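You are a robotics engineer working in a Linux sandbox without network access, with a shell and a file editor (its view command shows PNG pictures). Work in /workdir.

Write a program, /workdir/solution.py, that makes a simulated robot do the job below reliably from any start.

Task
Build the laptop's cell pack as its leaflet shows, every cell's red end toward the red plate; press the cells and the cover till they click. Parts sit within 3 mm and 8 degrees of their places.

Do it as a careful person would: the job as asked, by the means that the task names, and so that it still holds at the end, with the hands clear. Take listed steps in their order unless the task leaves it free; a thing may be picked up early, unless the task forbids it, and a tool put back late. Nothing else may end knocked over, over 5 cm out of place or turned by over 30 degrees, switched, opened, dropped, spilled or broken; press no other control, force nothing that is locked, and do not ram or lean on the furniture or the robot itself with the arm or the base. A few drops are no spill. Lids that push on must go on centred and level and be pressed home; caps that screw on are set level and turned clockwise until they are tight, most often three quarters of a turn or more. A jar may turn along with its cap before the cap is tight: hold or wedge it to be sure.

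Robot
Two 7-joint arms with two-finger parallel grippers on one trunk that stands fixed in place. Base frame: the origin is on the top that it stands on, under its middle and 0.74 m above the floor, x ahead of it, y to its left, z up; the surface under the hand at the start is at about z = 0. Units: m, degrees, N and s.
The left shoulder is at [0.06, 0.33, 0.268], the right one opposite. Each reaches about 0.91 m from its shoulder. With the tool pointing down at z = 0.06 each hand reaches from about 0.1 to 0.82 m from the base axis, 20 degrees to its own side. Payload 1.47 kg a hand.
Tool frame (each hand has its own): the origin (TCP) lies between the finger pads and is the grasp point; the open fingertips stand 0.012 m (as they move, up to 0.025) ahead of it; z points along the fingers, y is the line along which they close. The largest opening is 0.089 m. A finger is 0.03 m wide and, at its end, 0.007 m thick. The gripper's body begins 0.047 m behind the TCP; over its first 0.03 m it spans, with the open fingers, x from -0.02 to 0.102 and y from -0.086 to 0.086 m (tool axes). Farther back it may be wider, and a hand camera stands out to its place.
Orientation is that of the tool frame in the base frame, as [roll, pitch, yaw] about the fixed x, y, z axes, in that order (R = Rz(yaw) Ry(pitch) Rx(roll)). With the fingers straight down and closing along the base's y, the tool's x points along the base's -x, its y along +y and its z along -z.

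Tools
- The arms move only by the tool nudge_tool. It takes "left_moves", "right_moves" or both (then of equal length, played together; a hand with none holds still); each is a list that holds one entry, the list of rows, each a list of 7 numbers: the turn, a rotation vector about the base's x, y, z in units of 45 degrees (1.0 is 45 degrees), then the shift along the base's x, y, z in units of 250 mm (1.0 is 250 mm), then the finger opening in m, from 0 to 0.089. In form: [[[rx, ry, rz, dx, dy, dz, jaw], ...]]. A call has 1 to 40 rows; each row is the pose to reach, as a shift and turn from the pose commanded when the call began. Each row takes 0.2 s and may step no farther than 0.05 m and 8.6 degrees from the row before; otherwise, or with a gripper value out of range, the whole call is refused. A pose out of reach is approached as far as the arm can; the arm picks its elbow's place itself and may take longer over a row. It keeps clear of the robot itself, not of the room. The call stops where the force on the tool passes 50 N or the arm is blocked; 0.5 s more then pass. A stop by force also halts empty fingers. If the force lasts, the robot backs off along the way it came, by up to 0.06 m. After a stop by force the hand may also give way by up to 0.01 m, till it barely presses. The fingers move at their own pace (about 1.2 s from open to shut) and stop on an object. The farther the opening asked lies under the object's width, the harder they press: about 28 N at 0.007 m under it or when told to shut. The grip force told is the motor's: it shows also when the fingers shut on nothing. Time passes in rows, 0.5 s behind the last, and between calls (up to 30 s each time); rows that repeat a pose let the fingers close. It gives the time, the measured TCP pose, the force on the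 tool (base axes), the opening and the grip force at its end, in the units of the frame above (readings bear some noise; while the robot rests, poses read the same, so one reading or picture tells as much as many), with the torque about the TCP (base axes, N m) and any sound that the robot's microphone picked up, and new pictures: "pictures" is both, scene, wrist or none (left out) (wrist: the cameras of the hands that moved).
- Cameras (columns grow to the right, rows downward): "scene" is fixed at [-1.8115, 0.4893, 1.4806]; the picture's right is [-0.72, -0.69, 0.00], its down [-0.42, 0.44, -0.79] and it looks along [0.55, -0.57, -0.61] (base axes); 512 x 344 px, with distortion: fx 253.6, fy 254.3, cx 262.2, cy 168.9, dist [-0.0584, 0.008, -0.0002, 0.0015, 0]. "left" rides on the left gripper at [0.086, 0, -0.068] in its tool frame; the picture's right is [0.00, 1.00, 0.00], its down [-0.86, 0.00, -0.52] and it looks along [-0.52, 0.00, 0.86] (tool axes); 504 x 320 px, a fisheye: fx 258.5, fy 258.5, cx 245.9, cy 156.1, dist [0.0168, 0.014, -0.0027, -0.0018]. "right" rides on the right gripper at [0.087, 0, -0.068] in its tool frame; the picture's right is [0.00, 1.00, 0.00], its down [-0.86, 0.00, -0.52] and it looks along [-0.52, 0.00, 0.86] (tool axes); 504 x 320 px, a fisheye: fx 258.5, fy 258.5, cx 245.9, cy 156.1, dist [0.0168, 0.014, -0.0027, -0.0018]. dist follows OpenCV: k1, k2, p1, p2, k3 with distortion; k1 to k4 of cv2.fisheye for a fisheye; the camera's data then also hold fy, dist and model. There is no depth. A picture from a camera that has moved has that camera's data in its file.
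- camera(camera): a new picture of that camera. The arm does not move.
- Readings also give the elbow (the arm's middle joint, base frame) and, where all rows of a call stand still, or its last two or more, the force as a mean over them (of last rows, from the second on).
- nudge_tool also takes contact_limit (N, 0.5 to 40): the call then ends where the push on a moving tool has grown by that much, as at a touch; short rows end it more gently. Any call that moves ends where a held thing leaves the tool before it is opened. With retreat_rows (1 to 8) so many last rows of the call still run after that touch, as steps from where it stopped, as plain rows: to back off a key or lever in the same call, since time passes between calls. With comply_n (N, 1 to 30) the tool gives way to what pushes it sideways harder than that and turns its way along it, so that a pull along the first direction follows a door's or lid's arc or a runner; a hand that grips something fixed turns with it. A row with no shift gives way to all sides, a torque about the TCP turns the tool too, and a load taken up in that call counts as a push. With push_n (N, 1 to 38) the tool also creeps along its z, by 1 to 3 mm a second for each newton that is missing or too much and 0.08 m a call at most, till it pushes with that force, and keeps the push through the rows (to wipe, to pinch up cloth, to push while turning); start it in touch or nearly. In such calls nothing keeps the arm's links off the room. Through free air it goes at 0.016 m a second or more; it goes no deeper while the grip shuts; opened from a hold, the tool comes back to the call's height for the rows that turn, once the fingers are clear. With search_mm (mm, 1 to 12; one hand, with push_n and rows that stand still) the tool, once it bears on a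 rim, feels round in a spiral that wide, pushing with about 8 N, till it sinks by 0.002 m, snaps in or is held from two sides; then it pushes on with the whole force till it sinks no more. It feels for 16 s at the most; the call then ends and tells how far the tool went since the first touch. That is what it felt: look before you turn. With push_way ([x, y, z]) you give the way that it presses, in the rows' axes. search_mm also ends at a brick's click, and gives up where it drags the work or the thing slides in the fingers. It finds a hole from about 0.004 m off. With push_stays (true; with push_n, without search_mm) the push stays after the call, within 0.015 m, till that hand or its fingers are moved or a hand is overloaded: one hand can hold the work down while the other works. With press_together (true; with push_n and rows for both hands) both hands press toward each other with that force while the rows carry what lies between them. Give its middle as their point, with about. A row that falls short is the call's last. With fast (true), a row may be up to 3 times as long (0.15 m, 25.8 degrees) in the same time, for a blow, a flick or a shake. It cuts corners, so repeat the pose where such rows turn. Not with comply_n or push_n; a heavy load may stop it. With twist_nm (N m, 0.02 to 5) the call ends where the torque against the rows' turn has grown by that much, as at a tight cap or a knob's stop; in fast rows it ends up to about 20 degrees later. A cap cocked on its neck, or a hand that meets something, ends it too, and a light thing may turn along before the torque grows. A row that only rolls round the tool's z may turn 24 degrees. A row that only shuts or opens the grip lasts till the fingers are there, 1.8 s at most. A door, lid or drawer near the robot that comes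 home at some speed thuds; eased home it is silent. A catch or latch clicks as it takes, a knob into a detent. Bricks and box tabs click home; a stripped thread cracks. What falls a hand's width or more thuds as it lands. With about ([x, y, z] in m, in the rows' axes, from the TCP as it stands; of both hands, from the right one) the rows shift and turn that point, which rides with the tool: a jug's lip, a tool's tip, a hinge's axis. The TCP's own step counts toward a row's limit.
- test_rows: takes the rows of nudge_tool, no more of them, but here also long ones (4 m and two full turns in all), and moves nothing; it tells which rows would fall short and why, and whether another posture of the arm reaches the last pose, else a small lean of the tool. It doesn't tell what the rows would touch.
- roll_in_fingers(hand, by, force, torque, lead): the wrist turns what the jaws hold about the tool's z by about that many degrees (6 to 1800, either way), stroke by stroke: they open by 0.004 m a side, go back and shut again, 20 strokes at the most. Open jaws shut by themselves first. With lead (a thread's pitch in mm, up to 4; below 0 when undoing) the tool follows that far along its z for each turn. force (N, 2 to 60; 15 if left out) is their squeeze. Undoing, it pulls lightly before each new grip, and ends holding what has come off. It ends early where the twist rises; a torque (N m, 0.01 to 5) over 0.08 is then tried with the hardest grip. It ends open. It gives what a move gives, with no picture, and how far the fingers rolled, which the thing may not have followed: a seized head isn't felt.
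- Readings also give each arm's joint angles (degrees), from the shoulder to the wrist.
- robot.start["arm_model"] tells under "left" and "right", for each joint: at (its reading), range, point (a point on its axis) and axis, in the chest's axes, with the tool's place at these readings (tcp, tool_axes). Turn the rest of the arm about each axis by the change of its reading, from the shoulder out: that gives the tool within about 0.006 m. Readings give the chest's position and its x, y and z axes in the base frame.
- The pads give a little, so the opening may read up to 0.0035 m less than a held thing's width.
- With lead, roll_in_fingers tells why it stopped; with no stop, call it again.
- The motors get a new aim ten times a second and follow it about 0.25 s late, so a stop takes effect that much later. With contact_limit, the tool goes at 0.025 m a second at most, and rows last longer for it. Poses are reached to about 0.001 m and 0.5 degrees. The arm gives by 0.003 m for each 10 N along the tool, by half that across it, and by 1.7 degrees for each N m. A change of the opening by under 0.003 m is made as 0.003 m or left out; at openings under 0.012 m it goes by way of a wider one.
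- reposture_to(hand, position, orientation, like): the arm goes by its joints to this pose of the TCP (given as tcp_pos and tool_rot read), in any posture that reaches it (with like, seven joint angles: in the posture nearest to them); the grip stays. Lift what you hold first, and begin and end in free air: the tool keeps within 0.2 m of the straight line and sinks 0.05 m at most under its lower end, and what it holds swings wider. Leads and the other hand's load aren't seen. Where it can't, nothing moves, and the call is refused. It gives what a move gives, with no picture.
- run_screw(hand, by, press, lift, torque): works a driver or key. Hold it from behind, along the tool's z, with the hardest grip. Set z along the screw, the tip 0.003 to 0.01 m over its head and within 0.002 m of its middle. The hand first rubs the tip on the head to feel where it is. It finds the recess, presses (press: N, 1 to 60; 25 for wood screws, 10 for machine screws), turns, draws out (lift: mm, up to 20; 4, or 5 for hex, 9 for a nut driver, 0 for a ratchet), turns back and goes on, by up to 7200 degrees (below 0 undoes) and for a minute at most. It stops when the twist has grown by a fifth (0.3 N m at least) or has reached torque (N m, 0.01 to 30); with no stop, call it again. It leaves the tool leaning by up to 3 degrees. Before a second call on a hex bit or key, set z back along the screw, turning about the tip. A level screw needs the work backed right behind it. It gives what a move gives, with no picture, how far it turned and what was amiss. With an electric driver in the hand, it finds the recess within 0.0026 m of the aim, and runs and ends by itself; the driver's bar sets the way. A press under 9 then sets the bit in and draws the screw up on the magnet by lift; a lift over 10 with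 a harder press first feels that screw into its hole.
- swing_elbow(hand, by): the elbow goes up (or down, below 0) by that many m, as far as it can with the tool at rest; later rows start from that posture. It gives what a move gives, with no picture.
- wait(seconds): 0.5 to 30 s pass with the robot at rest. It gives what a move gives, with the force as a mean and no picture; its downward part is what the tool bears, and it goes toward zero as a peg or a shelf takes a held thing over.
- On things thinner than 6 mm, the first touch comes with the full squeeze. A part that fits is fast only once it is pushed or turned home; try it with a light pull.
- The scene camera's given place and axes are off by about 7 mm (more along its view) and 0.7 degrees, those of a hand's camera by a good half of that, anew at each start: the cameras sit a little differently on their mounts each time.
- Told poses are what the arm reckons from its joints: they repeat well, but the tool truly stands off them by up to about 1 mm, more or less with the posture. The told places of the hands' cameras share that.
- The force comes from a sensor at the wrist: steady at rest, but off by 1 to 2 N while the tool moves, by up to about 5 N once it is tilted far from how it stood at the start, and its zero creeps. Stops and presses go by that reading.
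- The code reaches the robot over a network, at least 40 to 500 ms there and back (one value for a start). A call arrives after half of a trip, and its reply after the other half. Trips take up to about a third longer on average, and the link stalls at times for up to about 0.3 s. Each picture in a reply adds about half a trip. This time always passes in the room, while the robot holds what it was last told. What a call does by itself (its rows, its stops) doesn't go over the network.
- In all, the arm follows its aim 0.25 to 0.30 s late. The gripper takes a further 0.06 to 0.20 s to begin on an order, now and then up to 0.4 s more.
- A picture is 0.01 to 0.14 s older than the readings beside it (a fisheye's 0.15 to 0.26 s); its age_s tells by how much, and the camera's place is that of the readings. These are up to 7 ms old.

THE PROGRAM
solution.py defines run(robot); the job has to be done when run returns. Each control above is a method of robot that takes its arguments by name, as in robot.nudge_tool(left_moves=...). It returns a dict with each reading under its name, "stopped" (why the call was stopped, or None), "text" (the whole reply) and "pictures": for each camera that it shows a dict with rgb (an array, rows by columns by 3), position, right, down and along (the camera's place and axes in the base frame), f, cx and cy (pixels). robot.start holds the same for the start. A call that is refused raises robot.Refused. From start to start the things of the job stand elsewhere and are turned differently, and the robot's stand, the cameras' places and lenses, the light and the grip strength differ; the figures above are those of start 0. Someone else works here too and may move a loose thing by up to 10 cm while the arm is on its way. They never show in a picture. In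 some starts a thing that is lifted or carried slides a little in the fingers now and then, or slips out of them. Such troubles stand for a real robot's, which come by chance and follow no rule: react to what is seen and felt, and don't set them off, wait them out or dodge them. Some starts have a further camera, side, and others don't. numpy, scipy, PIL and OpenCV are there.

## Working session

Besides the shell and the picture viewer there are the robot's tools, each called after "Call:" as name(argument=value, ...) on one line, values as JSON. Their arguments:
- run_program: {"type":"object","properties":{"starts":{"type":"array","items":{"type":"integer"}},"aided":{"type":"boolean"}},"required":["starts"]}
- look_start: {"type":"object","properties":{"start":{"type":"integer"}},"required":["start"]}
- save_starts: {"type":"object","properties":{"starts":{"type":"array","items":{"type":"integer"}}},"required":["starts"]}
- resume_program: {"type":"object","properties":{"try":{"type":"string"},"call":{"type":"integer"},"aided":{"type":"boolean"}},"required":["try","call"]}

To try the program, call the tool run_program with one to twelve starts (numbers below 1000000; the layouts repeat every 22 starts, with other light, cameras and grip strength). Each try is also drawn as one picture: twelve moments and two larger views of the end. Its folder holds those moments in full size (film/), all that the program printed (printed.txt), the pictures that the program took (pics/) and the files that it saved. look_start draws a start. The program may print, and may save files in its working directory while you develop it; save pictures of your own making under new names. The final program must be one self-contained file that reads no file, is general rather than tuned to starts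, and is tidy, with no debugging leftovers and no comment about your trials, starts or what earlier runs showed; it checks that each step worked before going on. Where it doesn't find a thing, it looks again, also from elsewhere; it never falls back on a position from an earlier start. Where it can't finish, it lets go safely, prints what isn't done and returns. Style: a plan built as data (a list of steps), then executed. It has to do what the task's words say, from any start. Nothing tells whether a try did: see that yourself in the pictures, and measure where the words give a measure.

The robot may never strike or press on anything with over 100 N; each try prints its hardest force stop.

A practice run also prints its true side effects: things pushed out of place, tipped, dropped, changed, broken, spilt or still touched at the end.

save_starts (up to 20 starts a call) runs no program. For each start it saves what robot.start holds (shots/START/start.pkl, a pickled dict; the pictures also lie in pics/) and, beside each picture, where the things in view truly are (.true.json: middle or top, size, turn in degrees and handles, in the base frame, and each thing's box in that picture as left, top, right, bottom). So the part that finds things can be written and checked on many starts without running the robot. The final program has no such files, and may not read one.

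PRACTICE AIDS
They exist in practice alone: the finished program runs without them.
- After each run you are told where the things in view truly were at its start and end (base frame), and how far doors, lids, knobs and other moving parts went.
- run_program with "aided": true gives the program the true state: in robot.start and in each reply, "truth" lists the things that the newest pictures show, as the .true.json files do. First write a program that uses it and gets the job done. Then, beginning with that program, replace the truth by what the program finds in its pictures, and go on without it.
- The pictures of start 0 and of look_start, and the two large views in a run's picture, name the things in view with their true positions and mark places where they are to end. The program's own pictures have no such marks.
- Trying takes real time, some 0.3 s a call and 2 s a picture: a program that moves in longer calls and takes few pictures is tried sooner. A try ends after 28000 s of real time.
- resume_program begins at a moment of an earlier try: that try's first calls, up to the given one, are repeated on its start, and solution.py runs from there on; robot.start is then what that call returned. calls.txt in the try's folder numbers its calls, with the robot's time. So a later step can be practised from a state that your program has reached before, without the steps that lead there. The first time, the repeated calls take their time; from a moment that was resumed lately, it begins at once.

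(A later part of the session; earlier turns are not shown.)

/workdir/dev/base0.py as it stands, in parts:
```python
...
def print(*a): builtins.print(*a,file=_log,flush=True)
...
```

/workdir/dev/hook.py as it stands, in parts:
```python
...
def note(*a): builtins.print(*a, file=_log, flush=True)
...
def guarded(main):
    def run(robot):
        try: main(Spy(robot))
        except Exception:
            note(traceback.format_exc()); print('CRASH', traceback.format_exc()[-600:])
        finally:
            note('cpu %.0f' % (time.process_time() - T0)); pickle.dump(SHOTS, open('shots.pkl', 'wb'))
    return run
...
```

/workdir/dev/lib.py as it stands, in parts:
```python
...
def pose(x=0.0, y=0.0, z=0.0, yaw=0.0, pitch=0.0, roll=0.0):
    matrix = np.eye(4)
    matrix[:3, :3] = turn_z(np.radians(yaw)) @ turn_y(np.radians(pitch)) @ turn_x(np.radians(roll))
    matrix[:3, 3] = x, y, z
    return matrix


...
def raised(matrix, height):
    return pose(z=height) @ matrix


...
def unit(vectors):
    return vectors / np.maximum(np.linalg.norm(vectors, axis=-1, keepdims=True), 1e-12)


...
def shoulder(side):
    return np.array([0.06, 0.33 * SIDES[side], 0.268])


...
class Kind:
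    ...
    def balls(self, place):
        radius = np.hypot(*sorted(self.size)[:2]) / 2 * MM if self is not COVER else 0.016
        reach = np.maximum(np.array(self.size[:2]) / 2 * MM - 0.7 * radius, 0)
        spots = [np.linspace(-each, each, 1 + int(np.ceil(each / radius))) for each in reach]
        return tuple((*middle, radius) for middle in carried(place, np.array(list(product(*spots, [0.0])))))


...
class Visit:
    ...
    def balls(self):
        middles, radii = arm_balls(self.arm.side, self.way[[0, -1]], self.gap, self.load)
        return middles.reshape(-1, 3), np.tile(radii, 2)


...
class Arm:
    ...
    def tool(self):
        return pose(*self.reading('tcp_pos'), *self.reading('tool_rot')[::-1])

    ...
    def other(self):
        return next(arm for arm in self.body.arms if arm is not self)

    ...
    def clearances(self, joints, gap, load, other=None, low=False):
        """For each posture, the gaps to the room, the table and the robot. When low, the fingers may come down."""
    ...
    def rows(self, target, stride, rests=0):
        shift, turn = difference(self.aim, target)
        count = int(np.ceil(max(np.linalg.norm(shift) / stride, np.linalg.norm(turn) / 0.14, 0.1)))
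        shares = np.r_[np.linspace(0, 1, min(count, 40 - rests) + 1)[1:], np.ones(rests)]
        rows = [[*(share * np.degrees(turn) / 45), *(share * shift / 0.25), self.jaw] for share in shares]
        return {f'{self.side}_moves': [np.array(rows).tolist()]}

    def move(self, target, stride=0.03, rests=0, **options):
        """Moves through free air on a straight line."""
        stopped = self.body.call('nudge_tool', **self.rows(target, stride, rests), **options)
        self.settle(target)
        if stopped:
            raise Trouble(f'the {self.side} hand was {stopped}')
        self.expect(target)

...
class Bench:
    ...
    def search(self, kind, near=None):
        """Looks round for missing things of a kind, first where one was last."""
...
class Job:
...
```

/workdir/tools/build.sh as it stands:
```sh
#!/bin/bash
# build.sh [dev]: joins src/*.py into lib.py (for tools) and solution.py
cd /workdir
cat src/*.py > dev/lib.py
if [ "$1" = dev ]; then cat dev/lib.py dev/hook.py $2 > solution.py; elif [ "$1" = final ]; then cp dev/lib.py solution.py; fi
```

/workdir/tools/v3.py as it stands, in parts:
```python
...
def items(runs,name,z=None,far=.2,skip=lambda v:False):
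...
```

View /workdir/tmp/m.png

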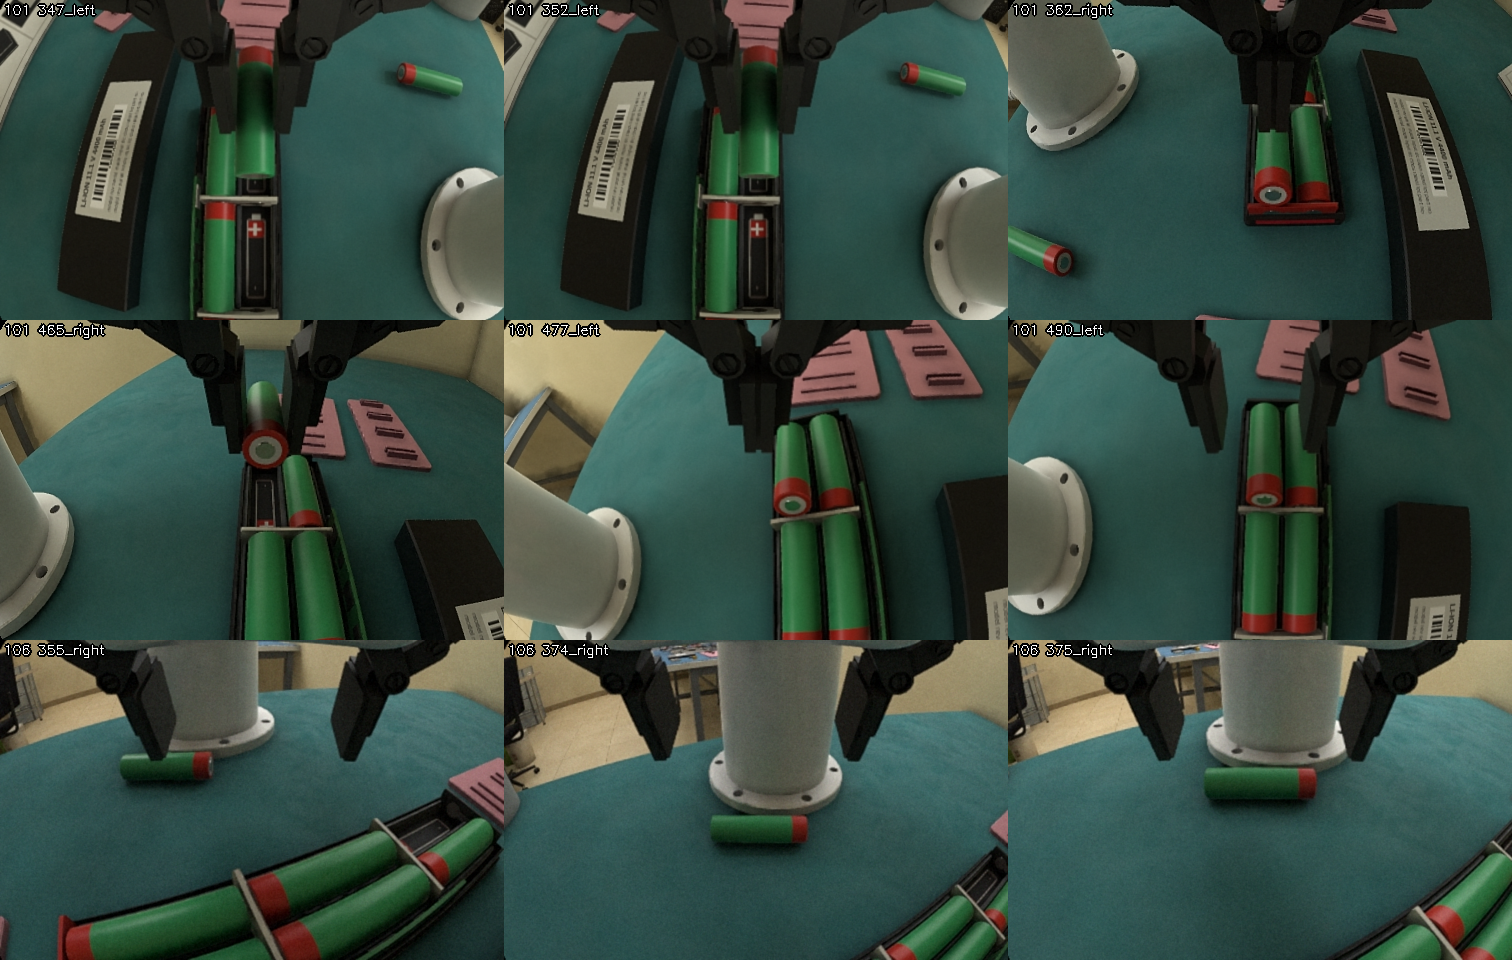

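```bash
cd /workdir; python3 - <<'E'
import glob,re,numpy as np,collections
R=collections.defaultdict(list)
for f in sorted(glob.glob('runs/0[45]*/log.txt')):
    L=open(f).read().split('\n'); lean=None; first=False
    for i,l in enumerate(L):
        if l.startswith(' take '):
            lean=None
            if l.startswith(' take cell'):
                m=re.search(r'grasp \(([-\d.]+) ([-\d.]+) ([-\d.]+)\|([-\d.]+)\) lean (\S+) (\S+)',l); lean=(round(abs(float(m.group(4)))),int(m.group(5)),int(m.group(6))); first=True
        if 'track shell' in l and 'ERR' in l: sh=float(re.search(r'ERR\[([-\d.]+)',l).group(1))
        if 'book cell' in l and lean and first and 'ERR' in l:
            e=list(map(float,re.search(r'ERR\[([-\d.]+) ([-\d.]+) ([-\d.]+)',l).groups())); first=False
            again=False
            for m in L[i+1:]:
                if 'book cell' in m or 'TROUBLE' in m: again=True; break
                if m.startswith('=='): break
            R[lean].append((sh-e[0],e[2],again,sh))
for k,v in sorted(R.items()):
    v=np.array(v,float); print(k,len(v),'along mean %.2f sd %.2f'%(v[:,0].mean(),v[:,0].std()),'z %.2f'%v[:,1].mean(),'again',int(v[:,2].sum()),np.round(v[v[:,2]>0,0],1),'shell %.2f'%v[:,3].mean(), 'ok range',np.round(np.sort(v[v[:,2]==0,0])[[0,-1]],1) if (v[:,2]==0).any() else '')
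E
grep -l "cell does not lie" runs/0[345]*/printed.txt
```

```text
(0, -20, 0) 4 along mean 0.80 sd 0.55 z 0.10 again 0 [] shell 0.85 ok range [-0.1  1.4]
(0, 0, -20) 6 along mean 0.45 sd 0.72 z 0.28 again 0 [] shell 0.65 ok range [-0.6  1.4]
(0, 0, 0) 165 along mean -0.18 sd 0.65 z -0.14 again 11 [-1.   1.5  2.2 -1.2 -0.8  0.1 -0.7  0.4  0.9  1.4  2.5] shell 0.01 ok range [-1.7  1.4]
(0, 0, 20) 7 along mean 0.03 sd 0.37 z -0.11 again 1 [0.1] shell 0.20 ok range [-0.4  0.8]
(0, 20, 0) 3 along mean 0.03 sd 0.38 z 0.10 again 1 [0.3] shell -0.13 ok range [-0.5  0.3]
(180, -20, -18) 5 along mean -1.38 sd 1.97 z -0.30 again 1 [-5.2] shell -0.62 ok range [-1.   0.4]
(180, -20, 0) 6 along mean -0.32 sd 0.61 z -0.03 again 0 [] shell -0.35 ok range [-1.1  0.7]
(180, 0, -20) 3 along mean -0.63 sd 0.29 z -0.83 again 0 [] shell -0.27 ok range [-1.  -0.3]
(180, 0, 0) 131 along mean -0.07 sd 0.58 z 0.03 again 8 [ 1.3  1.8  0.2 -1.2 -0.3 -0.2  0.3 -0.1] shell -0.29 ok range [-1.2  1.4]
(180, 0, 20) 8 along mean 0.02 sd 0.45 z -0.06 again 0 [] shell -0.08 ok range [-0.9  0.6]
(180, 20, -18) 3 along mean -0.40 sd 0.36 z -0.40 again 0 [] shell -0.20 ok range [-0.7  0.1]
(180, 20, 0) 6 along mean -0.27 sd 0.56 z 0.25 again 0 [] shell -0.23 ok range [-0.8  0.7]
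runs/030_start2/printed.txt
runs/046_start45/printed.txt
runs/051_start54/printed.txt
runs/056_start101/printed.txt
runs/056_start104/printed.txt
```

```bash
cd /workdir; cat > dev/probe.py <<'E'

def probe(robot):
    job = Job(robot); arm = job.body.arms[1]; arm.jaw = 0.054
    note([np.degrees(a.joints).round(1) for a in job.body.arms], arm.tool, arm.gap)
    note(arm.clearances(arm.joints, arm.gap, (), arm.other.balls(), True) * 1e3)
    note(robot.test_rows(**arm.rows(raised(arm.tool, 0.06), 0.01))['text'])
    for d in ((0, 0, .015), (0, 0, .04)):
        try: arm.move(pose(*d) @ arm.aim)
        except Trouble as e: note(e)
        note(job.body.reply['text'][:700])
        note(arm.clearances(arm.joints, arm.gap, (), arm.other.balls(), True) * 1e3)
    away = unit((arm.tool[:3, 3] - shoulder('left')) * [1, 1, 0])
    for d in (away * 0.02 + [0, 0, 0.005], (0, 0, .04)):
        try: arm.move(pose(*d) @ arm.aim)
        except Trouble as e: note(e)
        note(job.body.reply['text'][:300])
run = guarded(probe)
E
tools/build.sh dev dev/probe.py
```

```text
(no output)
```

Call:
resume_program(try="056_start106", call=333, aided=true)

```text
start 106: the program ran to its end; ended at 639 s after 5 calls; force stops 0; side effects: pack cell is still touched; picture: runs/058_start106/film.png
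truly, at the start (base frame, m): lower battery shell middle [0.262, 0.33, 0.006], turned -90.0 degrees; black contact plate middle [0.404, 0.523, 0.014], turned -71.0 degrees; white contact plate middle [0.378, 0.599, 0.014], turned -71.0 degrees; white contact plate middle [0.417, 0.485, 0.014], turned -71.0 degrees; red contact plate middle [0.391, 0.561, 0.014], turned -71.0 degrees; green guard board middle [0.365, 0.103, 0.014], turned -99.0 degrees; green lithium cell middle [0.316, 0.718, 0.009], turned -26.0 degrees; green lithium cell middle [0.174, 0.589, 0.009], turned 50.0 degrees; green lithium cell middle [0.438, 0.395, 0.009], turned 10.0 degrees; green lithium cell middle [0.446, 0.193, 0.009], turned 51.0 degrees; green lithium cell middle [0.173, 0.331, 0.009], turned 66.0 degrees; green lithium cell middle [0.131, 0.005, 0.009], turned -39.0 degrees; battery cover middle [0.352, 0.328, 0.01], turned -91.0 degrees; pink board rack middle [0.365, 0.103, 0.006], turned -99.0 degrees; letter y keycap middle [0.326, -0.052, 0.006], turned 80.0 degrees; letter c keycap middle [0.322, -0.106, 0.006], turned -96.0 degrees
truly, at the end (base frame, m): lower battery shell middle [0.261, 0.332, 0.006], turned -90.0 degrees; black contact plate middle [0.259, 0.435, 0.011], turned -90.0 degrees; white contact plate middle [0.259, 0.298, 0.011], turned -90.0 degrees; white contact plate middle [0.259, 0.366, 0.011], turned -91.0 degrees; red contact plate middle [0.259, 0.228, 0.011], turned -90.0 degrees; green guard board middle [0.285, 0.332, 0.012], turned -90.0 degrees; green lithium cell middle [0.249, 0.332, 0.012], turned -90.0 degrees; green lithium cell middle [0.271, 0.332, 0.012], turned -90.0 degrees; green lithium cell middle [0.271, 0.401,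 0.012], turned -90.0 degrees; green lithium cell middle [0.271, 0.263, 0.012], turned -90.0 degrees; green lithium cell middle [0.147, 0.272, 0.063], turned 66.0 degrees; green lithium cell middle [0.248, 0.263, 0.012], turned -90.0 degrees; battery cover middle [0.352, 0.328, 0.01], turned -91.0 degrees; pink cell rest middle [0.258, 0.11, 0.004], turned -90.0 degrees; pink board rack middle [0.366, 0.103, 0.006], turned -98.0 degrees; pink cell rest middle [0.258, 0.55, 0.004], turned -90.0 degrees
```

```bash
cd /workdir && cat runs/058_start106/log.txt | head -80; cat dev/probe.py; ls runs | tail -30
```

```text
[array([ 17.8, -45. , -41.3,  88. , -34.1, 123.6, -12.2]), array([78.6, 40.6, -2. , 95.6, 30.9, 44.1, 78.3])] [[ 0.86 -0.4  -0.31  0.14]
 [-0.38 -0.92  0.14  0.28]
 [-0.34 -0.   -0.94  0.03]
 [ 0.    0.    0.    1.  ]] 0.0652
[107.48 259.37  74.59 158.51  -9.69 -12.19  14.82 174.39 356.27 151.97  38.58]
#1 test right hand would fall short: row 2, 3, 4, 5, 6 (row 2: the arm would meet the robot's body; short by 0.011 m and 0.0 degrees; no clear posture reaches the last pose from here; it does with the tool turned by [26.0, -11.0, -10.0] degrees about the base axes)
right hand would fall short: row 2, 3, 4, 5, 6 (row 2: the arm would meet the robot's body; short by 0.011 m and 0.0 degrees; no clear posture reaches the last pose from here; it does with the tool turned by [26.0, -11.0, -10.0] degrees about the base axes)
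  #2 t636 nud r d[ 0.  0. 15.] r0.0 n1 -> [144.  276.1  34. ] g65.2 F[-0.2  1.   0.2]  
!! TROUBLE in move : the right hand falls short
the right hand falls short
time_s: 636.1
left_tcp_pos: [0.1431, 0.6392, 0.4999]
left_tool_rot: [180.0, -0.2, 22.5]
left_force: [-0.4, 0.1, 0.7]
left_moment: [-0.02, -0.06, 0.0]
left_finger_gap: 0.0884
left_grasp_force: 0.0
left_joint angles: [17.8, -45.0, -41.3, 88.0, -34.1, 123.6, -12.2]
left_elbow: [-0.1, 0.4181, 0.5031]
right_tcp_pos: [0.144, 0.2761, 0.034]
right_tool_rot: [-179.9, 19.9, -23.7]
right_force: [-0.2, 1.0, 0.2]
right_moment: [-0.18, -0.05, 0.05]
right_finger_gap: 0.0652
right_grasp_force: 28.1
right_joint angles: [78.7, 39.6, -2.2, 95.8, 30.5, 44.9, 78.8]
right_elbow: [0.107, -0.1081, 0.4601]
right hand out of reach, approached as far as the arm can: row 1 (row 1: the arm would meet the robot's body; s
[107.53 256.14  75.84 157.96  -9.47 -12.08  23.15 174.83 358.81 152.03  39.2 ]
  #3 t637 nud r d[ 0.  0. 40.] r0.0 n2 -> [144.  276.7  34.4] g65.2 F[-0.2  1.   0.3]  
!! TROUBLE in move : the right hand falls short
the right hand falls short
time_s: 636.9
left_tcp_pos: [0.1431, 0.6392, 0.4999]
left_tool_rot: [180.0, -0.2, 22.5]
left_force: [-0.4, 0.1, 0.6]
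left_moment: [-0.02, -0.05, 0.0]
left_finger_gap: 0.0884
left_grasp_force: 0.2
left_joint angles: [17.8, -45.0, -41.3, 88.0, -34.1, 123.6, -12.2]
left_elbow: [-0.1, 0.4181, 0.5031]
right_tcp_pos: [0.144, 0.2767, 0.0344]
right_tool_rot: [-179.9, 20.0, -23.7]
right_force: [-0.2, 1.0, 0.3]
right_moment: [-0.17, -0.06, 0.05]
right_finger_gap: 0.0652
right_grasp_force: 28.3
right_joint angles: [78.6, 39.6, -2.2, 95.7, 30.5, 44.9, 78.8]
right_elbow: [0.107, -0.1081, 0.4601]
right hand out of reach, approached as far as the arm can: row 1 (row 1: the arm would meet the robot's body; 
[106.42 256.27  76.2  158.98  -8.71 -10.99  23.79 174.82 358.81 152.02  39.98]
  #4 t638 nud r d[ 16.89 -10.72   5.  ] r0.0 n1 -> [160.7 265.8  39.1] g65.2 F[ 0.   0.9 -0.2]  
time_s: 637.6
left_tcp_pos: [0.143, 0.6393, 0.4999]
left_tool_rot: [180.0, -0.2, 22.5]
left_force: [-0.4, 0.2, 0.6]
left_moment: [-0.02, -0.05, 0.0]
left_finger_gap: 0.0884
left_grasp_force: 0.1
left_joint angles: [17.8, -45.0, -41.3, 88.0, -34.1, 123.6, -12.2]
left_elbow: [-0.1, 0.4181, 0.5031]
rig
  #5 t639 nud r d[ 0.  0. 40.] r0.0 n2 -> [160.9 265.8  78.7] g65.2 F[0.2 0.8 0. ]  
time_s: 638.6
left_tcp_pos: [0.1431, 0.6392, 0.4999]
left_tool_rot: [180.0, -0.2, 22.5]
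left_force: [-0.3, 0.2, 0.7]
left_moment: [-0.02, -0.04, 0.0]
left_finger_gap: 0.0884
left_grasp_force: 0.0
left_joint angles: [17.8, -45.0, -41.3, 88.0, -34.1, 123.6, -12.2]
left_elbow: [-0.1, 0.4181, 0.5031]
ri
cpu 0

def probe(robot):
    job = Job(robot); arm = job.body.arms[1]; arm.jaw = 0.054
    note([np.degrees(a.joints).round(1) for a in job.body.arms], arm.tool, arm.gap)
    note(arm.clearances(arm.joints, arm.gap, (), arm.other.balls(), True) * 1e3)
    note(robot.test_rows(**arm.rows(raised(arm.tool, 0.06), 0.01))['text'])
    for d in ((0, 0, .015), (0, 0, .04)):
        try: arm.move(pose(*d) @ arm.aim)
        except Trouble as e: note(e)
        note(job.body.reply['text'][:700])
        note(arm.clearances(arm.joints, arm.gap, (), arm.other.balls(), True) * 1e3)
    away = unit((arm.tool[:3, 3] - shoulder('left')) * [1, 1, 0])
    for d in (away * 0.02 + [0, 0, 0.005], (0, 0, .04)):
        try: arm.move(pose(*d) @ arm.aim)
        except Trouble as e: note(e)
        note(job.body.reply['text'][:300])
run = guarded(probe)
053_start66
053_start68
053_start69
053_start70
054_start41
054_start63
054_start66
054_start70
054_start71
054_start72
055_start54
055_start60
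055_start72
055_start73
055_start74
055_start75
056_start100
056_start101
056_start102
056_start103
056_start104
056_start105
056_start106
056_start107
056_start108
056_start109
057_start101
057_start104
057_start106
058_start106
```

```bash
cd /workdir && cat src/i_job.py
```

```text
# ---------------------------------------------------------------- the job

@dataclass
class Handling:
    """How a kind of part is held and put in; in mm and degrees."""
    openings: tuple   # of the fingers as they come down, beyond its width
    release: float    # the opening beyond its width that lets it go
    bite: float       # how far the fingertips reach below its middle
    deepest: float    # how far a corner of theirs may reach below its middle
    offsets: tuple    # where along its length it may be held
    leans: tuple      # how the hand may lean along it and across it
    floor: float      # how far above the table the fingers stay as it is put in; it falls the rest of the way
    play: float       # how far short of that it may stop and yet be in


LEANS = ((0, 0), (20, 0), (-20, 0))
CELL_LEANS = tuple(product((0, 20, -20, 40, -40), (0, 20, -20)))
FLAT_LEANS = tuple(product((0, 15, -15, 45, -45), (0, 8, -8, 16, -16, 30, -30)))
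FLAT_OFFSETS = (0, 8, -8, 16, -16, 27, -27)
HANDLING = {**dict.fromkeys(PLATES.values(), Handling((15,), 10, -2.7, 0.3, (0,), LEANS, 12.3, 5)),
            **dict.fromkeys((BOARD, INVERTED_BOARD), Handling((18,), 11, -3.5, 0.3, (0,), LEANS, 12.3, 5)),
            **dict.fromkeys(LEANING.values(), Handling((18,), 10, -2, 0.3, (0,), LEANS, 0, 0)),
            **dict.fromkeys(LYING.values(), Handling((8, 4.5), 10, 4, 0, FLAT_OFFSETS, FLAT_LEANS, 0, 0)),
            CELL: Handling((17.6, 8.6), 4.6, 4, 7.5, (0, -10, 10, -20, 20), CELL_LEANS, 21.6, 0),
            COVER: Handling((18, 10), 10, 2.8, 8, (0, -15, 15), LEANS, 2, 5)}
SQUEEZE = 11 * MM
PINCH_PUSH = 18.0   # N; keeps the fingertips from riding up on a flat part
# Where a part is offered to its seat, one place after the other: along and across the part, in mm.
OFFERS = ((0, 0), (1, 0), (-1, 0), (0, 1), (0, -1), (2, 0), (-2, 0), (0, 2), (0, -2))
RISE = 0.07
LEEWAYS = (0.0, 5 * MM, 10 * MM)
RIB_OPENING = 14 * MM
SEAT_PLAY = 2.5 * MM
PRESS_LIMIT = 46.0
TRIES = 30


@dataclass(eq=False)
class Step:
    """A part, its seat in the shell's frame, and whether it is pressed till it clicks."""
    name: str
    kind: Kind
    seat: np.ndarray
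    clicks: bool = False

    @property
    def seatings(self):
        """The plates are the same either way round."""
        return [self.seat] + ([self.seat @ HALF_TURN] if self.kind in PLATES.values() else [])


def seat(x, y, z, yaw=0):
    return pose(x * MM, y * MM, z * MM, yaw)


# The shell's x runs toward the red plate, its y toward the guard board; a cell's x runs toward its red end.
PLAN = [Step('red plate', PLATES['red'], seat(103.5, -2, 11.3, 90)),
        Step('black plate', PLATES['black'], seat(-103.5, -2, 11.3, 90)),
        Step('first white plate', PLATES['white'], seat(34.5, -2, 11.3, 90)),
        Step('second white plate', PLATES['white'], seat(-34.5, -2, 11.3, 90)),
        Step('guard board', BOARD, seat(0, 23.4, 11.5)),
        *(Step(f'cell {1 + k}', CELL, seat(x, y, 11.6), clicks=True)
          for k, (y, x) in enumerate(product((9.1, -13.1), (69, 0, -69)))),
        Step('cover', COVER, seat(0, 0, 15.5), clicks=True)]


@dataclass
class Grasp:
    """A way to take a part: the tool's pose in the part's frame, and the fingers' opening. One that is not firm gets
    only the fingers' corners round a cell's end: it can roll the cell, but not lift it."""
    part: Part
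    tool: np.ndarray
    opening: float
    cost: float
    firm: bool = True

    @property
    def hold(self):
        return gripped(inverse(self.tool))

    def visit(self, arm):
        """The arm's way to this grasp. It costs more, the more it is like those that have failed."""
        visit = arm.visit(self.part.place @ self.tool, RISE, self.opening)
        for failed_arm, tool in self.part.failures if visit else ():
            shift, turn = (np.linalg.norm(each) for each in difference(tool, self.tool))
            visit.cost += 0.5 + 6 * (arm is failed_arm) * ramp(turn + 10 * shift, 0.9, 0)
        return visit


def gripped(hold):
    """A part's pose in the tool's frame once the fingers have shut on it and squared it."""
    across = hold[:3, abs(hold[1, :3]).argmax()]
    across = across * np.sign(across[1])
    turn = unit(np.cross(across, [0, 1, 0])) * np.degrees(np.arccos(min(across[1], 1)))
    squared = small_move([0, 0, 0, *turn]) @ hold
    squared[:3, 3] = hold[:3, 3] * [1, 0, 1]
    return squared


def squarely_held(hold):
    """Whether a lying part is held by its edges, near its middle and square to the fingers."""
    return abs(hold[0, 0]) > 0.99 and hold[2, 2] < -0.99 and abs(hold[0, 3]) < 10 * MM


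def release_gap(kind, hold):
    return (span(kind, hold) + HANDLING[kind].release) * MM


def resting(kind, hold):
    """How a held part is set down on the table, and what kind it is then. An inverted board is to topple over."""
    if kind is INVERTED_BOARD:
        return pose(z=8.3 * MM, roll=-30), LYING[BOARD]
    if kind not in LYING.values():
        return pose(z=kind.height), kind.upright
    if span(kind, hold) == kind.size[2]:
        return pose(z=kind.proper.height) @ ON_SIDE, kind.proper
    return pose(z=kind.height), kind


def finger_points(opening, tip):
    """Points on the ends of both fingers, in the tool's frame."""
    return np.vstack([box(range(-15, 16, 3), way * (opening / 2 + np.array([0, thick / 2, thick])), [tip / MM - back])
                      for way in (1, -1) for thick, back in ((7, 0), (7, 4), (7, 9), (12, 14))])


def release_pose(kind, hold, place):
    """The tool's pose as it lets a part go into a seat at this place."""
    tool, handling = place @ inverse(hold), HANDLING[kind]
    fingers = finger_points(release_gap(kind, hold) / MM, fingertip(kind.size[1] * MM))
    return raised(tool, max(handling.floor * MM - carried(tool, fingers)[:, 2].min(), 0))


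def touch_pose(place):
    """The pose at which the shut fingers, pointing down along this place's z, touch it with their lowest part."""
    tool = place @ DOWN
    points = carried(tool, finger_points(0, fingertip(0.0)))
    lowest = points[points[:, 2] < points[:, 2].min() + 0.5 * MM].mean(0)
    return pose(*(place[:3, 3] - lowest)) @ tool


class Job:
    def __init__(self, robot):
        self.body = Body(robot)
        self.bench = Bench(self.body)
        self.offered = None   # the part that has been let go over its seat, and its pose in the shell's frame

    @property
    def carrier(self):
        return next((arm for arm in self.body.arms if arm.held), None)

    # -- choosing

    def grasps(self, part):
        if part.kind in LYING.values():
            return sorted(self.flat_grasps(part), key=lambda grasp: grasp.cost)[:80]
        return self.upright_grasps(part)

    def upright_grasps(self, part):
        """Ways to take a part by its sides. A cell may also be taken by its ends, which needs less room beside it."""
        handling = HANDLING[part.kind]
        near = [other for other in self.bench.parts if other not in (part, part.base)
                and other.gaps(part.place[:3, 3]) < 0.09]
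        beds = [other for other in near if other.kind.paint == 'pink']
        others = [other for other in near if other not in beds]
        top = pose(z=part.kind.size[2] * MM / 2)
        upright = top @ pose(roll=-np.degrees(np.arcsin(part.place[2, 1])) * part.kind.thin) @ inverse(top)
        for turn, offset, lean, spare in product(QUARTERS, handling.offsets, handling.leans, handling.openings):
            by_ends = turn % 180 > 0
            if by_ends and (part.kind is not CELL or lean[1] or abs(offset) > 10):
                continue
            width = part.kind.size[0 if by_ends else 1]
            tip = fingertip(width * MM)
            fingers = finger_points(width + spare, tip)
            tool = pose(yaw=turn) @ pose(offset * MM, 0, 0, 0, *lean) @ pose(z=tip - handling.bite * MM) @ DOWN
            sunk = max(-handling.deepest * MM - carried(tool, fingers)[:, 2].min(), 0)
            swept = carried(part.place @ upright @ tool, np.vstack([fingers, finger_points(width, tip)]))
            floors = heights_of(beds, swept, 2 * MM)
            sunk = (floors + MM - swept[:, 2])[floors > 0].max(initial=sunk)
            tool = upright @ tool @ pose(z=sunk / tool[2, 2])
            room = min((other.gaps(carried(part.place @ tool, fingers)).min() for other in others), default=1.0)
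            cost = (0.5 * (spare < handling.openings[0]) + 8 * ramp(room, 4 * MM, -4 * MM) ** 2 + sunk / MM / 2
                    + abs(offset) / 12 + np.abs(lean).sum() / 10 + abs(offset * lean[0]) / 100 + by_ends)
            yield Grasp(part, tool, (width + spare) * MM, cost, not all(lean) or abs(tool[0, 3]) < 25 * MM)

    def flat_grasps(self, part):
        """Ways to take a lying part by its edges or its ends, the fingers coming down as far as the things let them."""
        handling, half, to_part = HANDLING[part.kind], np.array(part.kind.size) * MM / 2, inverse(part.place)
        ways = product(QUARTERS, handling.offsets, handling.leans, handling.openings)
        for turn, offset, lean, spare in ways:
            by_ends = turn % 180 > 0
            width = part.kind.size[0 if by_ends else 1]
            if width > 70:
                continue
            tip = fingertip(width * MM)
            frame = pose(*part.place[:3, 3], heading(part.place) + turn)
            tool = frame @ pose(offset * MM, 0, 0, 0, *lean) @ pose(z=tip) @ DOWN
            fingers = carried(tool, np.vstack([finger_points(width, tip), finger_points(width + spare, tip)]))
            clearance = (fingers[:, 2] - self.bench.heights(fingers, 1.5 * MM, part)).min()
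            edges = box(range(-15, 16, 2), (-width / 2, width / 2), [tip / MM])
            tips = carried(to_part @ tool, edges).reshape(-1, 2, 3)
            beside = abs(tips[..., int(by_ends)]) < half[int(by_ends)] - MM
            bites = np.sort(np.where(beside, half[2] - tips[..., 2], -1.0), 0)[-2:].mean(0)
            drop = min(clearance, handling.bite * MM - bites.min())
            bite = bites.min() + drop * to_part[2, 2]
            if bite > 0.5 * MM:
                cost = (5 * ramp(bite, 1.8 * MM, 0.5 * MM) + 5 * ramp(beside.sum(0).min(), 6, 2) + by_ends
                        + 0.5 * (spare < handling.openings[0]) + abs(offset) / 8 + np.abs(lean).sum() / 10)
                yield Grasp(part, to_part @ raised(tool, -drop), (width + spare) * MM, cost)

    def shifts(self, part):
        """Shifts that give a fallen part more room, with their costs; the best first."""
        room, body, found = self.bench.room_about(part), carried(part.place, filling(part.kind)), []
        for angle, length in product(QUARTERS, (0.02, 0.045, 0.075, 0.11, 0.15)):
            shift = length * pose(yaw=heading(part.place) + angle)[:3, 0]
            swept = (body + np.linspace(0, shift, 16)[:, None]).reshape(-1, 3)
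            blocked = self.bench.heights(swept, 0.0, part) > swept[:, 2] + MM
            blocked |= (room(swept) < MM) & (self.bench.heights(swept, 0.012) == 0)
            found.append((40 * blocked.mean() + 8 * ramp(room(body + shift), 0.02, 0).mean() + 20 * length, shift))
        return sorted(found, key=lambda each: each[0])

    def contacts(self, part, shift):
        """Poses behind a part from which the shut fingers can give it a shift, with their costs; the best first."""
        fingers, track = finger_points(0, fingertip(0.0)), np.linspace(0, shift, 16)[:, None]
        body, way = carried(part.place, filling(part.kind)), unit(shift)
        across = np.cross([0, 0, 1], way)
        for aside, yaw in product((0, 0.35, -0.35, 0.6, -0.6), QUARTERS):
            tool = touch_pose(levelled(part.place, 0.0) @ pose(yaw=yaw))
            tool[:3, 3] += across * aside * (np.ptp(body @ across) / 2 + 0.015)
            tool[:3, 3] += way * ((body @ way).min() - (carried(tool, fingers) @ way).max() - 5 * MM)
            swept = carried(tool, fingers) + track
            floor = (self.bench.heights(swept, 1.5 * MM, part) - swept[..., 2]).max(1)
            if floor.max() < body[:, 2].max() - MM:
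                yield 2.4 * abs(aside), raised(tool, floor.max() + 3 * MM * (floor[0] < floor.max()))

    def choose_shove(self, part):
        """The visits at both ends of the best way to shift a part, if possible to where it can be taken."""
        best, least, place = None, np.inf, part.place
        for cost, shift in self.shifts(part):
            ways = (([arm.visit(each, RISE, 0.0) for each in (tool, pose(*shift) @ tool)], cost + extra)
                    for extra, tool in self.contacts(part, shift) for arm in self.body.arms if cost + extra < least)
            visits, cost = next((way for way in ways if all(way[0])), (None, np.inf))
            if visits:
                part.place = pose(*shift) @ place
                cost += 0 if self.choose(None, [part], 8) else 5
                part.place = place
            if cost < least:
                best, least = visits, cost
        return best

    def visit_holding(self, arm, kind, hold, tool, start=None):
        return arm.visit(tool, RISE, release_gap(kind, hold), kind.balls(hold), start)

    def way_in(self, step, arm, hold, start=None):
        """The visit that takes a held part to its seat, and its pose in the shell's frame."""
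        if hold[2, 2] > -0.9 or abs(hold[1, 0]) > 0.5:
            return None, None
        for seating in step.seatings:
            tool = release_pose(step.kind, hold, self.bench.shell.place @ seating)
            put = self.visit_holding(arm, step.kind, hold, tool, start)
            if put:
                put.cost += 0 if seating is step.seat else 8
                return put, seating
        return None, None

    def choose(self, step, parts, least=np.inf):
        """The best grasp that costs less than given, and its visits. For a step, the same hand puts the part in."""
        best = None
        grasps = sorted((grasp for part in parts for grasp in self.grasps(part)), key=lambda grasp: grasp.cost)
        for grasp, arm in product(grasps, self.body.arms):
            visits = [grasp.visit(arm) if grasp.cost < least - 0.5 else None]
            if step and visits[0] and grasp.cost + visits[0].cost < least:
                visits.append(self.way_in(step, arm, grasp.hold, visits[0].way[-1])[0])
            if all(visits) and grasp.cost + sum(visit.cost for visit in visits) < least:
                best, least = (grasp, *visits), grasp.cost + sum(visit.cost for visit in visits)
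        return best

    def resting_places(self, arm, part, hold):
        """Poses in which a part may be laid down, each with the part as it will then lie: where it came from, if that
        was a good place, and on the bare table."""
        shell = self.bench.shell.place
        on_table = part.kind in (CELL, COVER) and part.place[2, 3] < part.kind.height + 2 * MM
        if part.base or on_table and part not in self.bench.in_the_way():
            yield part.place, Part(part.kind, part.place)
< truncated lines 284-411 >
...:
        """Sees whether the held part has slid in the fingers."""
        kind, place = arm.held.kind, arm.tool @ arm.hold
        bare = copy(view)
        bare.load = []
        guesses = slid(place, (0, 7, -7, 14, -14)) + [place @ pose(pitch=pitch) for pitch in (8, -8, 16, -16)]
        guesses += slid(place @ HALF_TURN, (0, 10, -10)) if kind is CELL else []
        unmoved = fit_thing(kind, kind.shape, [bare], [place], (0.25, 0.5, 0.25, 0, 0.25, 0.5), (2, 2))
        found = fit_thing(kind, kind.shape, [bare], guesses, (3, 1, 1, 0, 2, 1), (6, 3, 2, 2))
        plainly_moved = found.match > 0.95 and distance(found.place, place) > 2.5 * MM
        if plainly_moved or found.match > max(unmoved.match + 0.17, 0.6):
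            arm.hold = gripped(inverse(arm.tool) @ found.place)

    def sight_shell(self, views, covers=()):
        if not self.bench.track(self.bench.shell, views, covers):
            raise self.bench.missed(self.bench.shell)

    def line_up(self, arm, visit, seating):
        """Looks at the held part and the shell from close above; gives the tool's pose that puts the part in."""
        kind, shell = arm.held.kind, self.bench.shell
        view = arm.look()
        for _ in range(3):
            self.check_grip(arm)
            if kind in (CELL, COVER):
                self.measure_hold(arm, view)
            before = shell.place
            if kind is not COVER:
                self.sight_shell([view])
            tool = release_pose(kind, arm.hold, shell.place @ seating)
            shift, turn = difference(visit.tool, tool)
            if np.linalg.norm(shift) > 0.015 or np.linalg.norm(turn) > 0.25:
                raise Trouble(f'the shell or the {kind.name} has moved')
            if arm.tool[2, 3] < tool[2, 3] + 0.04 and distance(before, shell.place) < 2 * MM:
                break
            view = arm.look(raised(tool, 0.035))
        return tool

    def clear_slot(self, arm, tool):
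        """Brings the board in sideways over the shell's wall, so that it pushes the plates' ends out of its slot."""
        level = raised(tool, 15 * MM + BOARD.height - (tool @ arm.hold)[2, 3])
        outside, inside = (pose(*self.bench.shell.place[:3, 1] * aside * MM) @ level for aside in (6, -0.8))
        arm.move(raised(outside, 8 * MM), 0.015)
        if not arm.feel(outside):
            arm.feel(inside)

    def lower(self, arm, tool):
        """Lowers the held part into its seat; tells whether it went in, as far as can be felt through it."""
        handling = HANDLING[arm.held.kind]
        if not handling.play:
            return not arm.feel(tool, 2.0)
        arm.feel(raised(tool, -2 * MM))
        if arm.held.kind is COVER and SEAT_PLAY < arm.tool[2, 3] - tool[2, 3] < 9 * MM:
            arm.wiggle()
        return arm.tool[2, 3] - tool[2, 3] < handling.play * MM

    def insert(self, arm, visit, seating):
        """Carries the held part to its seat and lets it go there."""
        kind = arm.held.kind
        if kind is COVER:
            views = [self.bench.look_from(arm, raised(visit.hover, 0.01) @ pose(y=way * 0.11)) for way in (1, -1)]
            if any(views):
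                self.sight_shell(list(filter(None, views)))
        arm.go_above(visit)
        for along, across in OFFERS:
            tool = self.line_up(arm, visit, seating)
            place = tool @ arm.hold @ pose(along * MM, across * MM)
            tool = place @ inverse(arm.hold)
            if kind is BOARD:
                self.clear_slot(arm, tool)
            arm.move(raised(tool, (23 + kind.size[2] / 2) * MM - place[2, 3]), 0.015, 2)
            went_in = self.lower(arm, tool)
            self.check_grip(arm)
            if went_in:
                self.offered = arm.held, seating
                self.let_go(arm)
                arm.move(raised(arm.aim, 0.015), 5 * MM)
                return
            arm.move(raised(arm.aim, tool[2, 3] + 0.035 - arm.aim[2, 3]), 0.015)
        arm.barred.append(visit.tool)
        raise Trouble(f'the {kind.name} does not go in')

    def let_go(self, arm):
        part = arm.held
        part.base = None
        part.place, arm.held = arm.tool @ arm.hold, None
        arm.grip(release_gap(part.kind, arm.hold))

    def lay_down(self, arm, step=None):
        part = arm.held
        visit = self.stopover(step, arm, part, arm.hold) or self.stopover(None, arm, part, arm.hold)
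        if not visit:
            raise Trouble(f'there is no place to put the {part.kind.name} down')
        arm.go_above(visit)
        arm.move(raised(visit.tool, 0.025))
        arm.feel(raised(visit.tool, -2 * MM), stride=3 * MM)
        self.check_grip(arm)
        self.let_go(arm)
        arm.move(raised(arm.aim, 0.02), 5 * MM)
        arm.move(visit.hover)
        if part.kind.thin:
            self.bench.recover(part)

    def upend(self, arm):
        """Turns the hand up, so that a part held by its edges tips onto the lower finger; holds it by its faces."""
        kind, side = arm.held.kind, shoulder(arm.side)[1]
        tools = [pose(x, side * share, z, yaw, 65) @ pose(yaw=roll) for x, share, z, yaw, roll
                 in product((0.3, 0.45), (0.3, 1), (0.3, 0.42, 0.55), range(-90, 91, 30), (90, -90))]
        visits = [arm.visit(tool, 0.0, 0.03, arm.load) for tool in tools
                  if kind.proper is not BOARD or (tool @ arm.hold)[2, 1] > 0]
        if not any(visits):
            raise Trouble(f'the {arm.side} hand cannot turn the {kind.name} up')
        arm.go_above(min(filter(None, visits), key=lambda visit: visit.cost + 4 * visit.tool[2, 3]))
        for spare in (6, 9):
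            self.check_grip(arm)
            arm.grip((kind.size[1] + spare) * MM)
            arm.grip(0.0)
            if not arm.holds:
                break
        else:
            raise Trouble(f'the {kind.name} does not tip over')
        along, up = [np.sign(arm.hold[0, 0] * (arm.tool @ arm.hold)[2, 1]), 0, 0], [0, 0, -1]
        arm.hold = pose(arm.hold[0, 3], 0, fingertip(0.0) - kind.proper.height)
        arm.hold[:3, :3] = np.column_stack([along, up, np.cross(along, up)])
        self.check_grip(arm)

    def reach_over(self, choices, gap):
        """Brings a hand above the easiest of some poses in the shell's frame, each given with a cost.
        Gives the arm and that pose."""
        shell, best, least = self.bench.shell, None, np.inf
        for (cost, local), arm in product(choices, self.body.arms):
            if not cost and in_line(arm.tool, shell.place @ local, 0.03) and arm.tool[2, 3] < 0.15:
                return arm, local
        self.lift_hands()
        for (cost, local), arm in product(sorted(choices, key=lambda choice: choice[0]), self.body.arms):
            visit = arm.visit(shell.place @ local, RISE, gap) if cost < least else None
            if visit and cost + visit.cost < least:
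                best, least = (visit, local), cost + visit.cost
        if not best:
            raise Trouble('no hand gets above the shell')
        best[0].arm.go_above(best[0])
        return best[0].arm, best[1]

    def hover_over(self, arm, local, lying=None):
        """Sees the shell again from close above a pose in its frame, with a part that lies loose in it.
        Gives that pose."""
        shell = self.bench.shell
        planned = shell.place @ local
        view = arm.look(raised(planned, 0.03))
        if lying and lying[0].kind is COVER:
            found = fit_thing(COVER, COVER.shape, [view], slid(shell.place @ lying[1]), (10, 10, 3, 0, 2, 10))
            if found.match > 0.6 and abs(found.place[2, 3] - lying[1][2, 3]) < 3 * MM:
                shell.place = levelled(found.place @ inverse(lying[1]), 0.0)
        else:
            self.sight_shell([view], [(lying[0].kind.shape, shell.place @ lying[1])] if lying else [])
        if not in_line(shell.place @ local, planned):
            raise Trouble('the shell has moved')
        return shell.place @ local

    def draw_out(self, target):
        """Draws the empty shell over the table by its middle rib."""
        shell = self.bench.shell
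        choices = [(1, touch_pose(seat(x, -2, 5, yaw))) for x in (0, 69, -69) for yaw in (0, 180)]
        arm, local = self.reach_over(choices, RIB_OPENING)
        arm.grip(RIB_OPENING)
        tool = self.hover_over(arm, local)
        arm.move(raised(tool, 0.012))
        if arm.feel(tool, 4.0):
            raise Trouble('the fingers do not get down beside the rib')
        arm.grip(0.0)
        try:
            arm.feel(target @ local, 8.0, 3 * MM)
        finally:
            shell.place = levelled(arm.tool @ inverse(local), 0.0)
            arm.grip(RIB_OPENING)
            arm.lift()
        self.sight_shell([arm.look()])

    def press(self, arm, idle):
        """Presses straight down, harder and harder, till there is a click."""
        for _ in range(30):
            force = arm.reading('force') - idle
            if self.body.clicks or force[2] > PRESS_LIMIT or not arm.push(1.8 * MM, force[:2] * GIVE / 2):
                return

    def press_home(self, step, part, seating):
        """Feels that a part lies down in its seat, and presses it there if it is to click."""
        top = raised(seating, part.kind.size[2] * MM / 2)
        arm, local = self.reach_over([(np.abs(lean).sum() / 15, touch_pose(top @ pose(0, 0, 0, yaw, *lean)))
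                                      for yaw in (0, 180) for lean in HANDLING[part.kind].leans], 0.0)
        tool = self.hover_over(arm, local, (part, seating))
        arm.move(raised(tool, 0.025))
        arm.grip(0.0)
        idle = arm.reading('force')
        touched = arm.feel(raised(tool, -4 * MM), stride=2 * MM)
        if touched and part.kind is COVER and arm.tool[2, 3] > tool[2, 3] + SEAT_PLAY:
            arm.wiggle()
        seated = touched and abs(arm.tool[2, 3] - tool[2, 3]) < SEAT_PLAY
        if seated and step.clicks:
            self.press(arm, idle)
        arm.move(raised(arm.tool, 0.01), 5 * MM)
        arm.lift()
        if not seated:
            self.offered = None
            self.bench.recover(part)
            raise Trouble(f'the {part.kind.name} does not lie in its seat')
        if step.clicks and not self.body.clicks:
            raise Trouble('there was no click')

    # -- the steps

    def prepare(self):
        """Finds the things, and draws the shell a little away from a column that would hinder the hands."""
        self.bench.survey()
        target = self.bench.roomy_place()
        for _ in range(3):
            if not 0.012 < distance(self.bench.shell.place, target) < 0.045:
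                return
            try:
                self.draw_out(target)
            except Trouble as trouble:
                print(f'shell: {trouble}')
                self.lift_hands()

    def fetch(self, step):
        """Takes a part for a step; one that has strayed comes first. What is in the way of a fallen part is taken
        before it, and the part is shoved on if it cannot be taken."""
        parts = self.bench.find(step.kind)
        strays = [part for part in parts if self.bench.lies_on_shell(part.place) or step.kind.thin and not part.base]
        parts, fallen = strays[:1] or parts, bool(strays) and step.kind.thin
        choices = [parts]
        if fallen:
            choices = [[part] for part in self.bench.in_the_way() + parts if len(part.failures) < 3]
        for choice in choices:
            way = self.way_to_take(step, choice)
            if way:
                self.take(*way)
                return
        if fallen:
            parts[0].failures.clear()
            self.shove(parts[0])
        self.bench.recover(parts[0])
        raise Trouble(f'the {step.kind.name} could not be taken where it was')

    def advance(self, step):
        """Takes a step further from where it stands; tells whether it is done."""
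        if not self.offered:
            if not self.carrier:
                self.fetch(step)
            arm = self.carrier
            if arm.held.kind in LYING.values() and squarely_held(arm.hold):
                self.upend(arm)
            put, seating = self.way_in(step, arm, arm.hold) if arm.held.kind is step.kind else (None, None)
            if not put:
                self.lay_down(arm, step)
                return False
            self.insert(arm, put, seating)
        self.press_home(step, *self.offered)
        self.bench.seat(*self.offered)
        return True

    def back_off(self, step):
        """Gets the hands up after some trouble, and goes after what has slipped out of them."""
        for arm in self.body.arms:
            if arm.held:
                arm.grip(arm.jaw)
            lost = arm.held if arm.held and not arm.holds else None
            if lost:
                self.let_go(arm)
            arm.lift()
            if lost:
                self.go_after(step, lost)

    def go_after(self, step, lost):
        """Looks for a part that has slipped out. If it may have fallen into its seat, that is left to be felt."""
        found = lost.kind is not CELL and self.bench.recover(lost)
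        part, within = (found, 3 * MM) if found else (lost, 0.012)
        self.offered = next(((part, seating) for seating in step.seatings if part.kind is step.kind
                             and in_line(part.place, self.bench.shell.place @ seating, within)), None)
        if not self.offered and lost.kind is CELL:
            self.bench.recover(lost)

    def carry_out(self, step):
        """Tries a step again and again; tells whether it is done."""
        tries, troubled = TRIES, False
        self.offered, self.body.clicks, self.body.leeway = None, 0, 0.0
        for arm in self.body.arms:
            arm.shunned, arm.barred = [], []
        while tries > 0:
            try:
                if troubled:
                    self.back_off(step)
                if self.advance(step):
                    return True
                tries -= 1
            except Trouble as trouble:
                print(f'{step.name}: {trouble}')
                tries, troubled = tries - trouble.weight, True
        return False

    def withdraw(self):
        """Lays down what is still held, and takes the hands away from the pack."""
        for arm in self.body.arms:
            arm.shunned, arm.barred = [], []
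            with suppress(Trouble):
                arm.lift()
                if arm.held:
                    self.lay_down(arm)
        for arm in self.body.arms if self.bench.shell else ():
            with suppress(Trouble):
                arm.park((self.bench.shell.place[None, :3, 3], np.array([0.12])))


def run(robot):
    job, steps = Job(robot), list(PLAN)
    try:
        job.prepare()
        while steps and job.carry_out(steps[0]):
            steps.pop(0)
    except Exception as error:
        print(f'Stopping: {error!r}')
    job.withdraw()
    print('Not done: ' + ', '.join(step.name for step in steps) if steps else 'The pack is built.')
```

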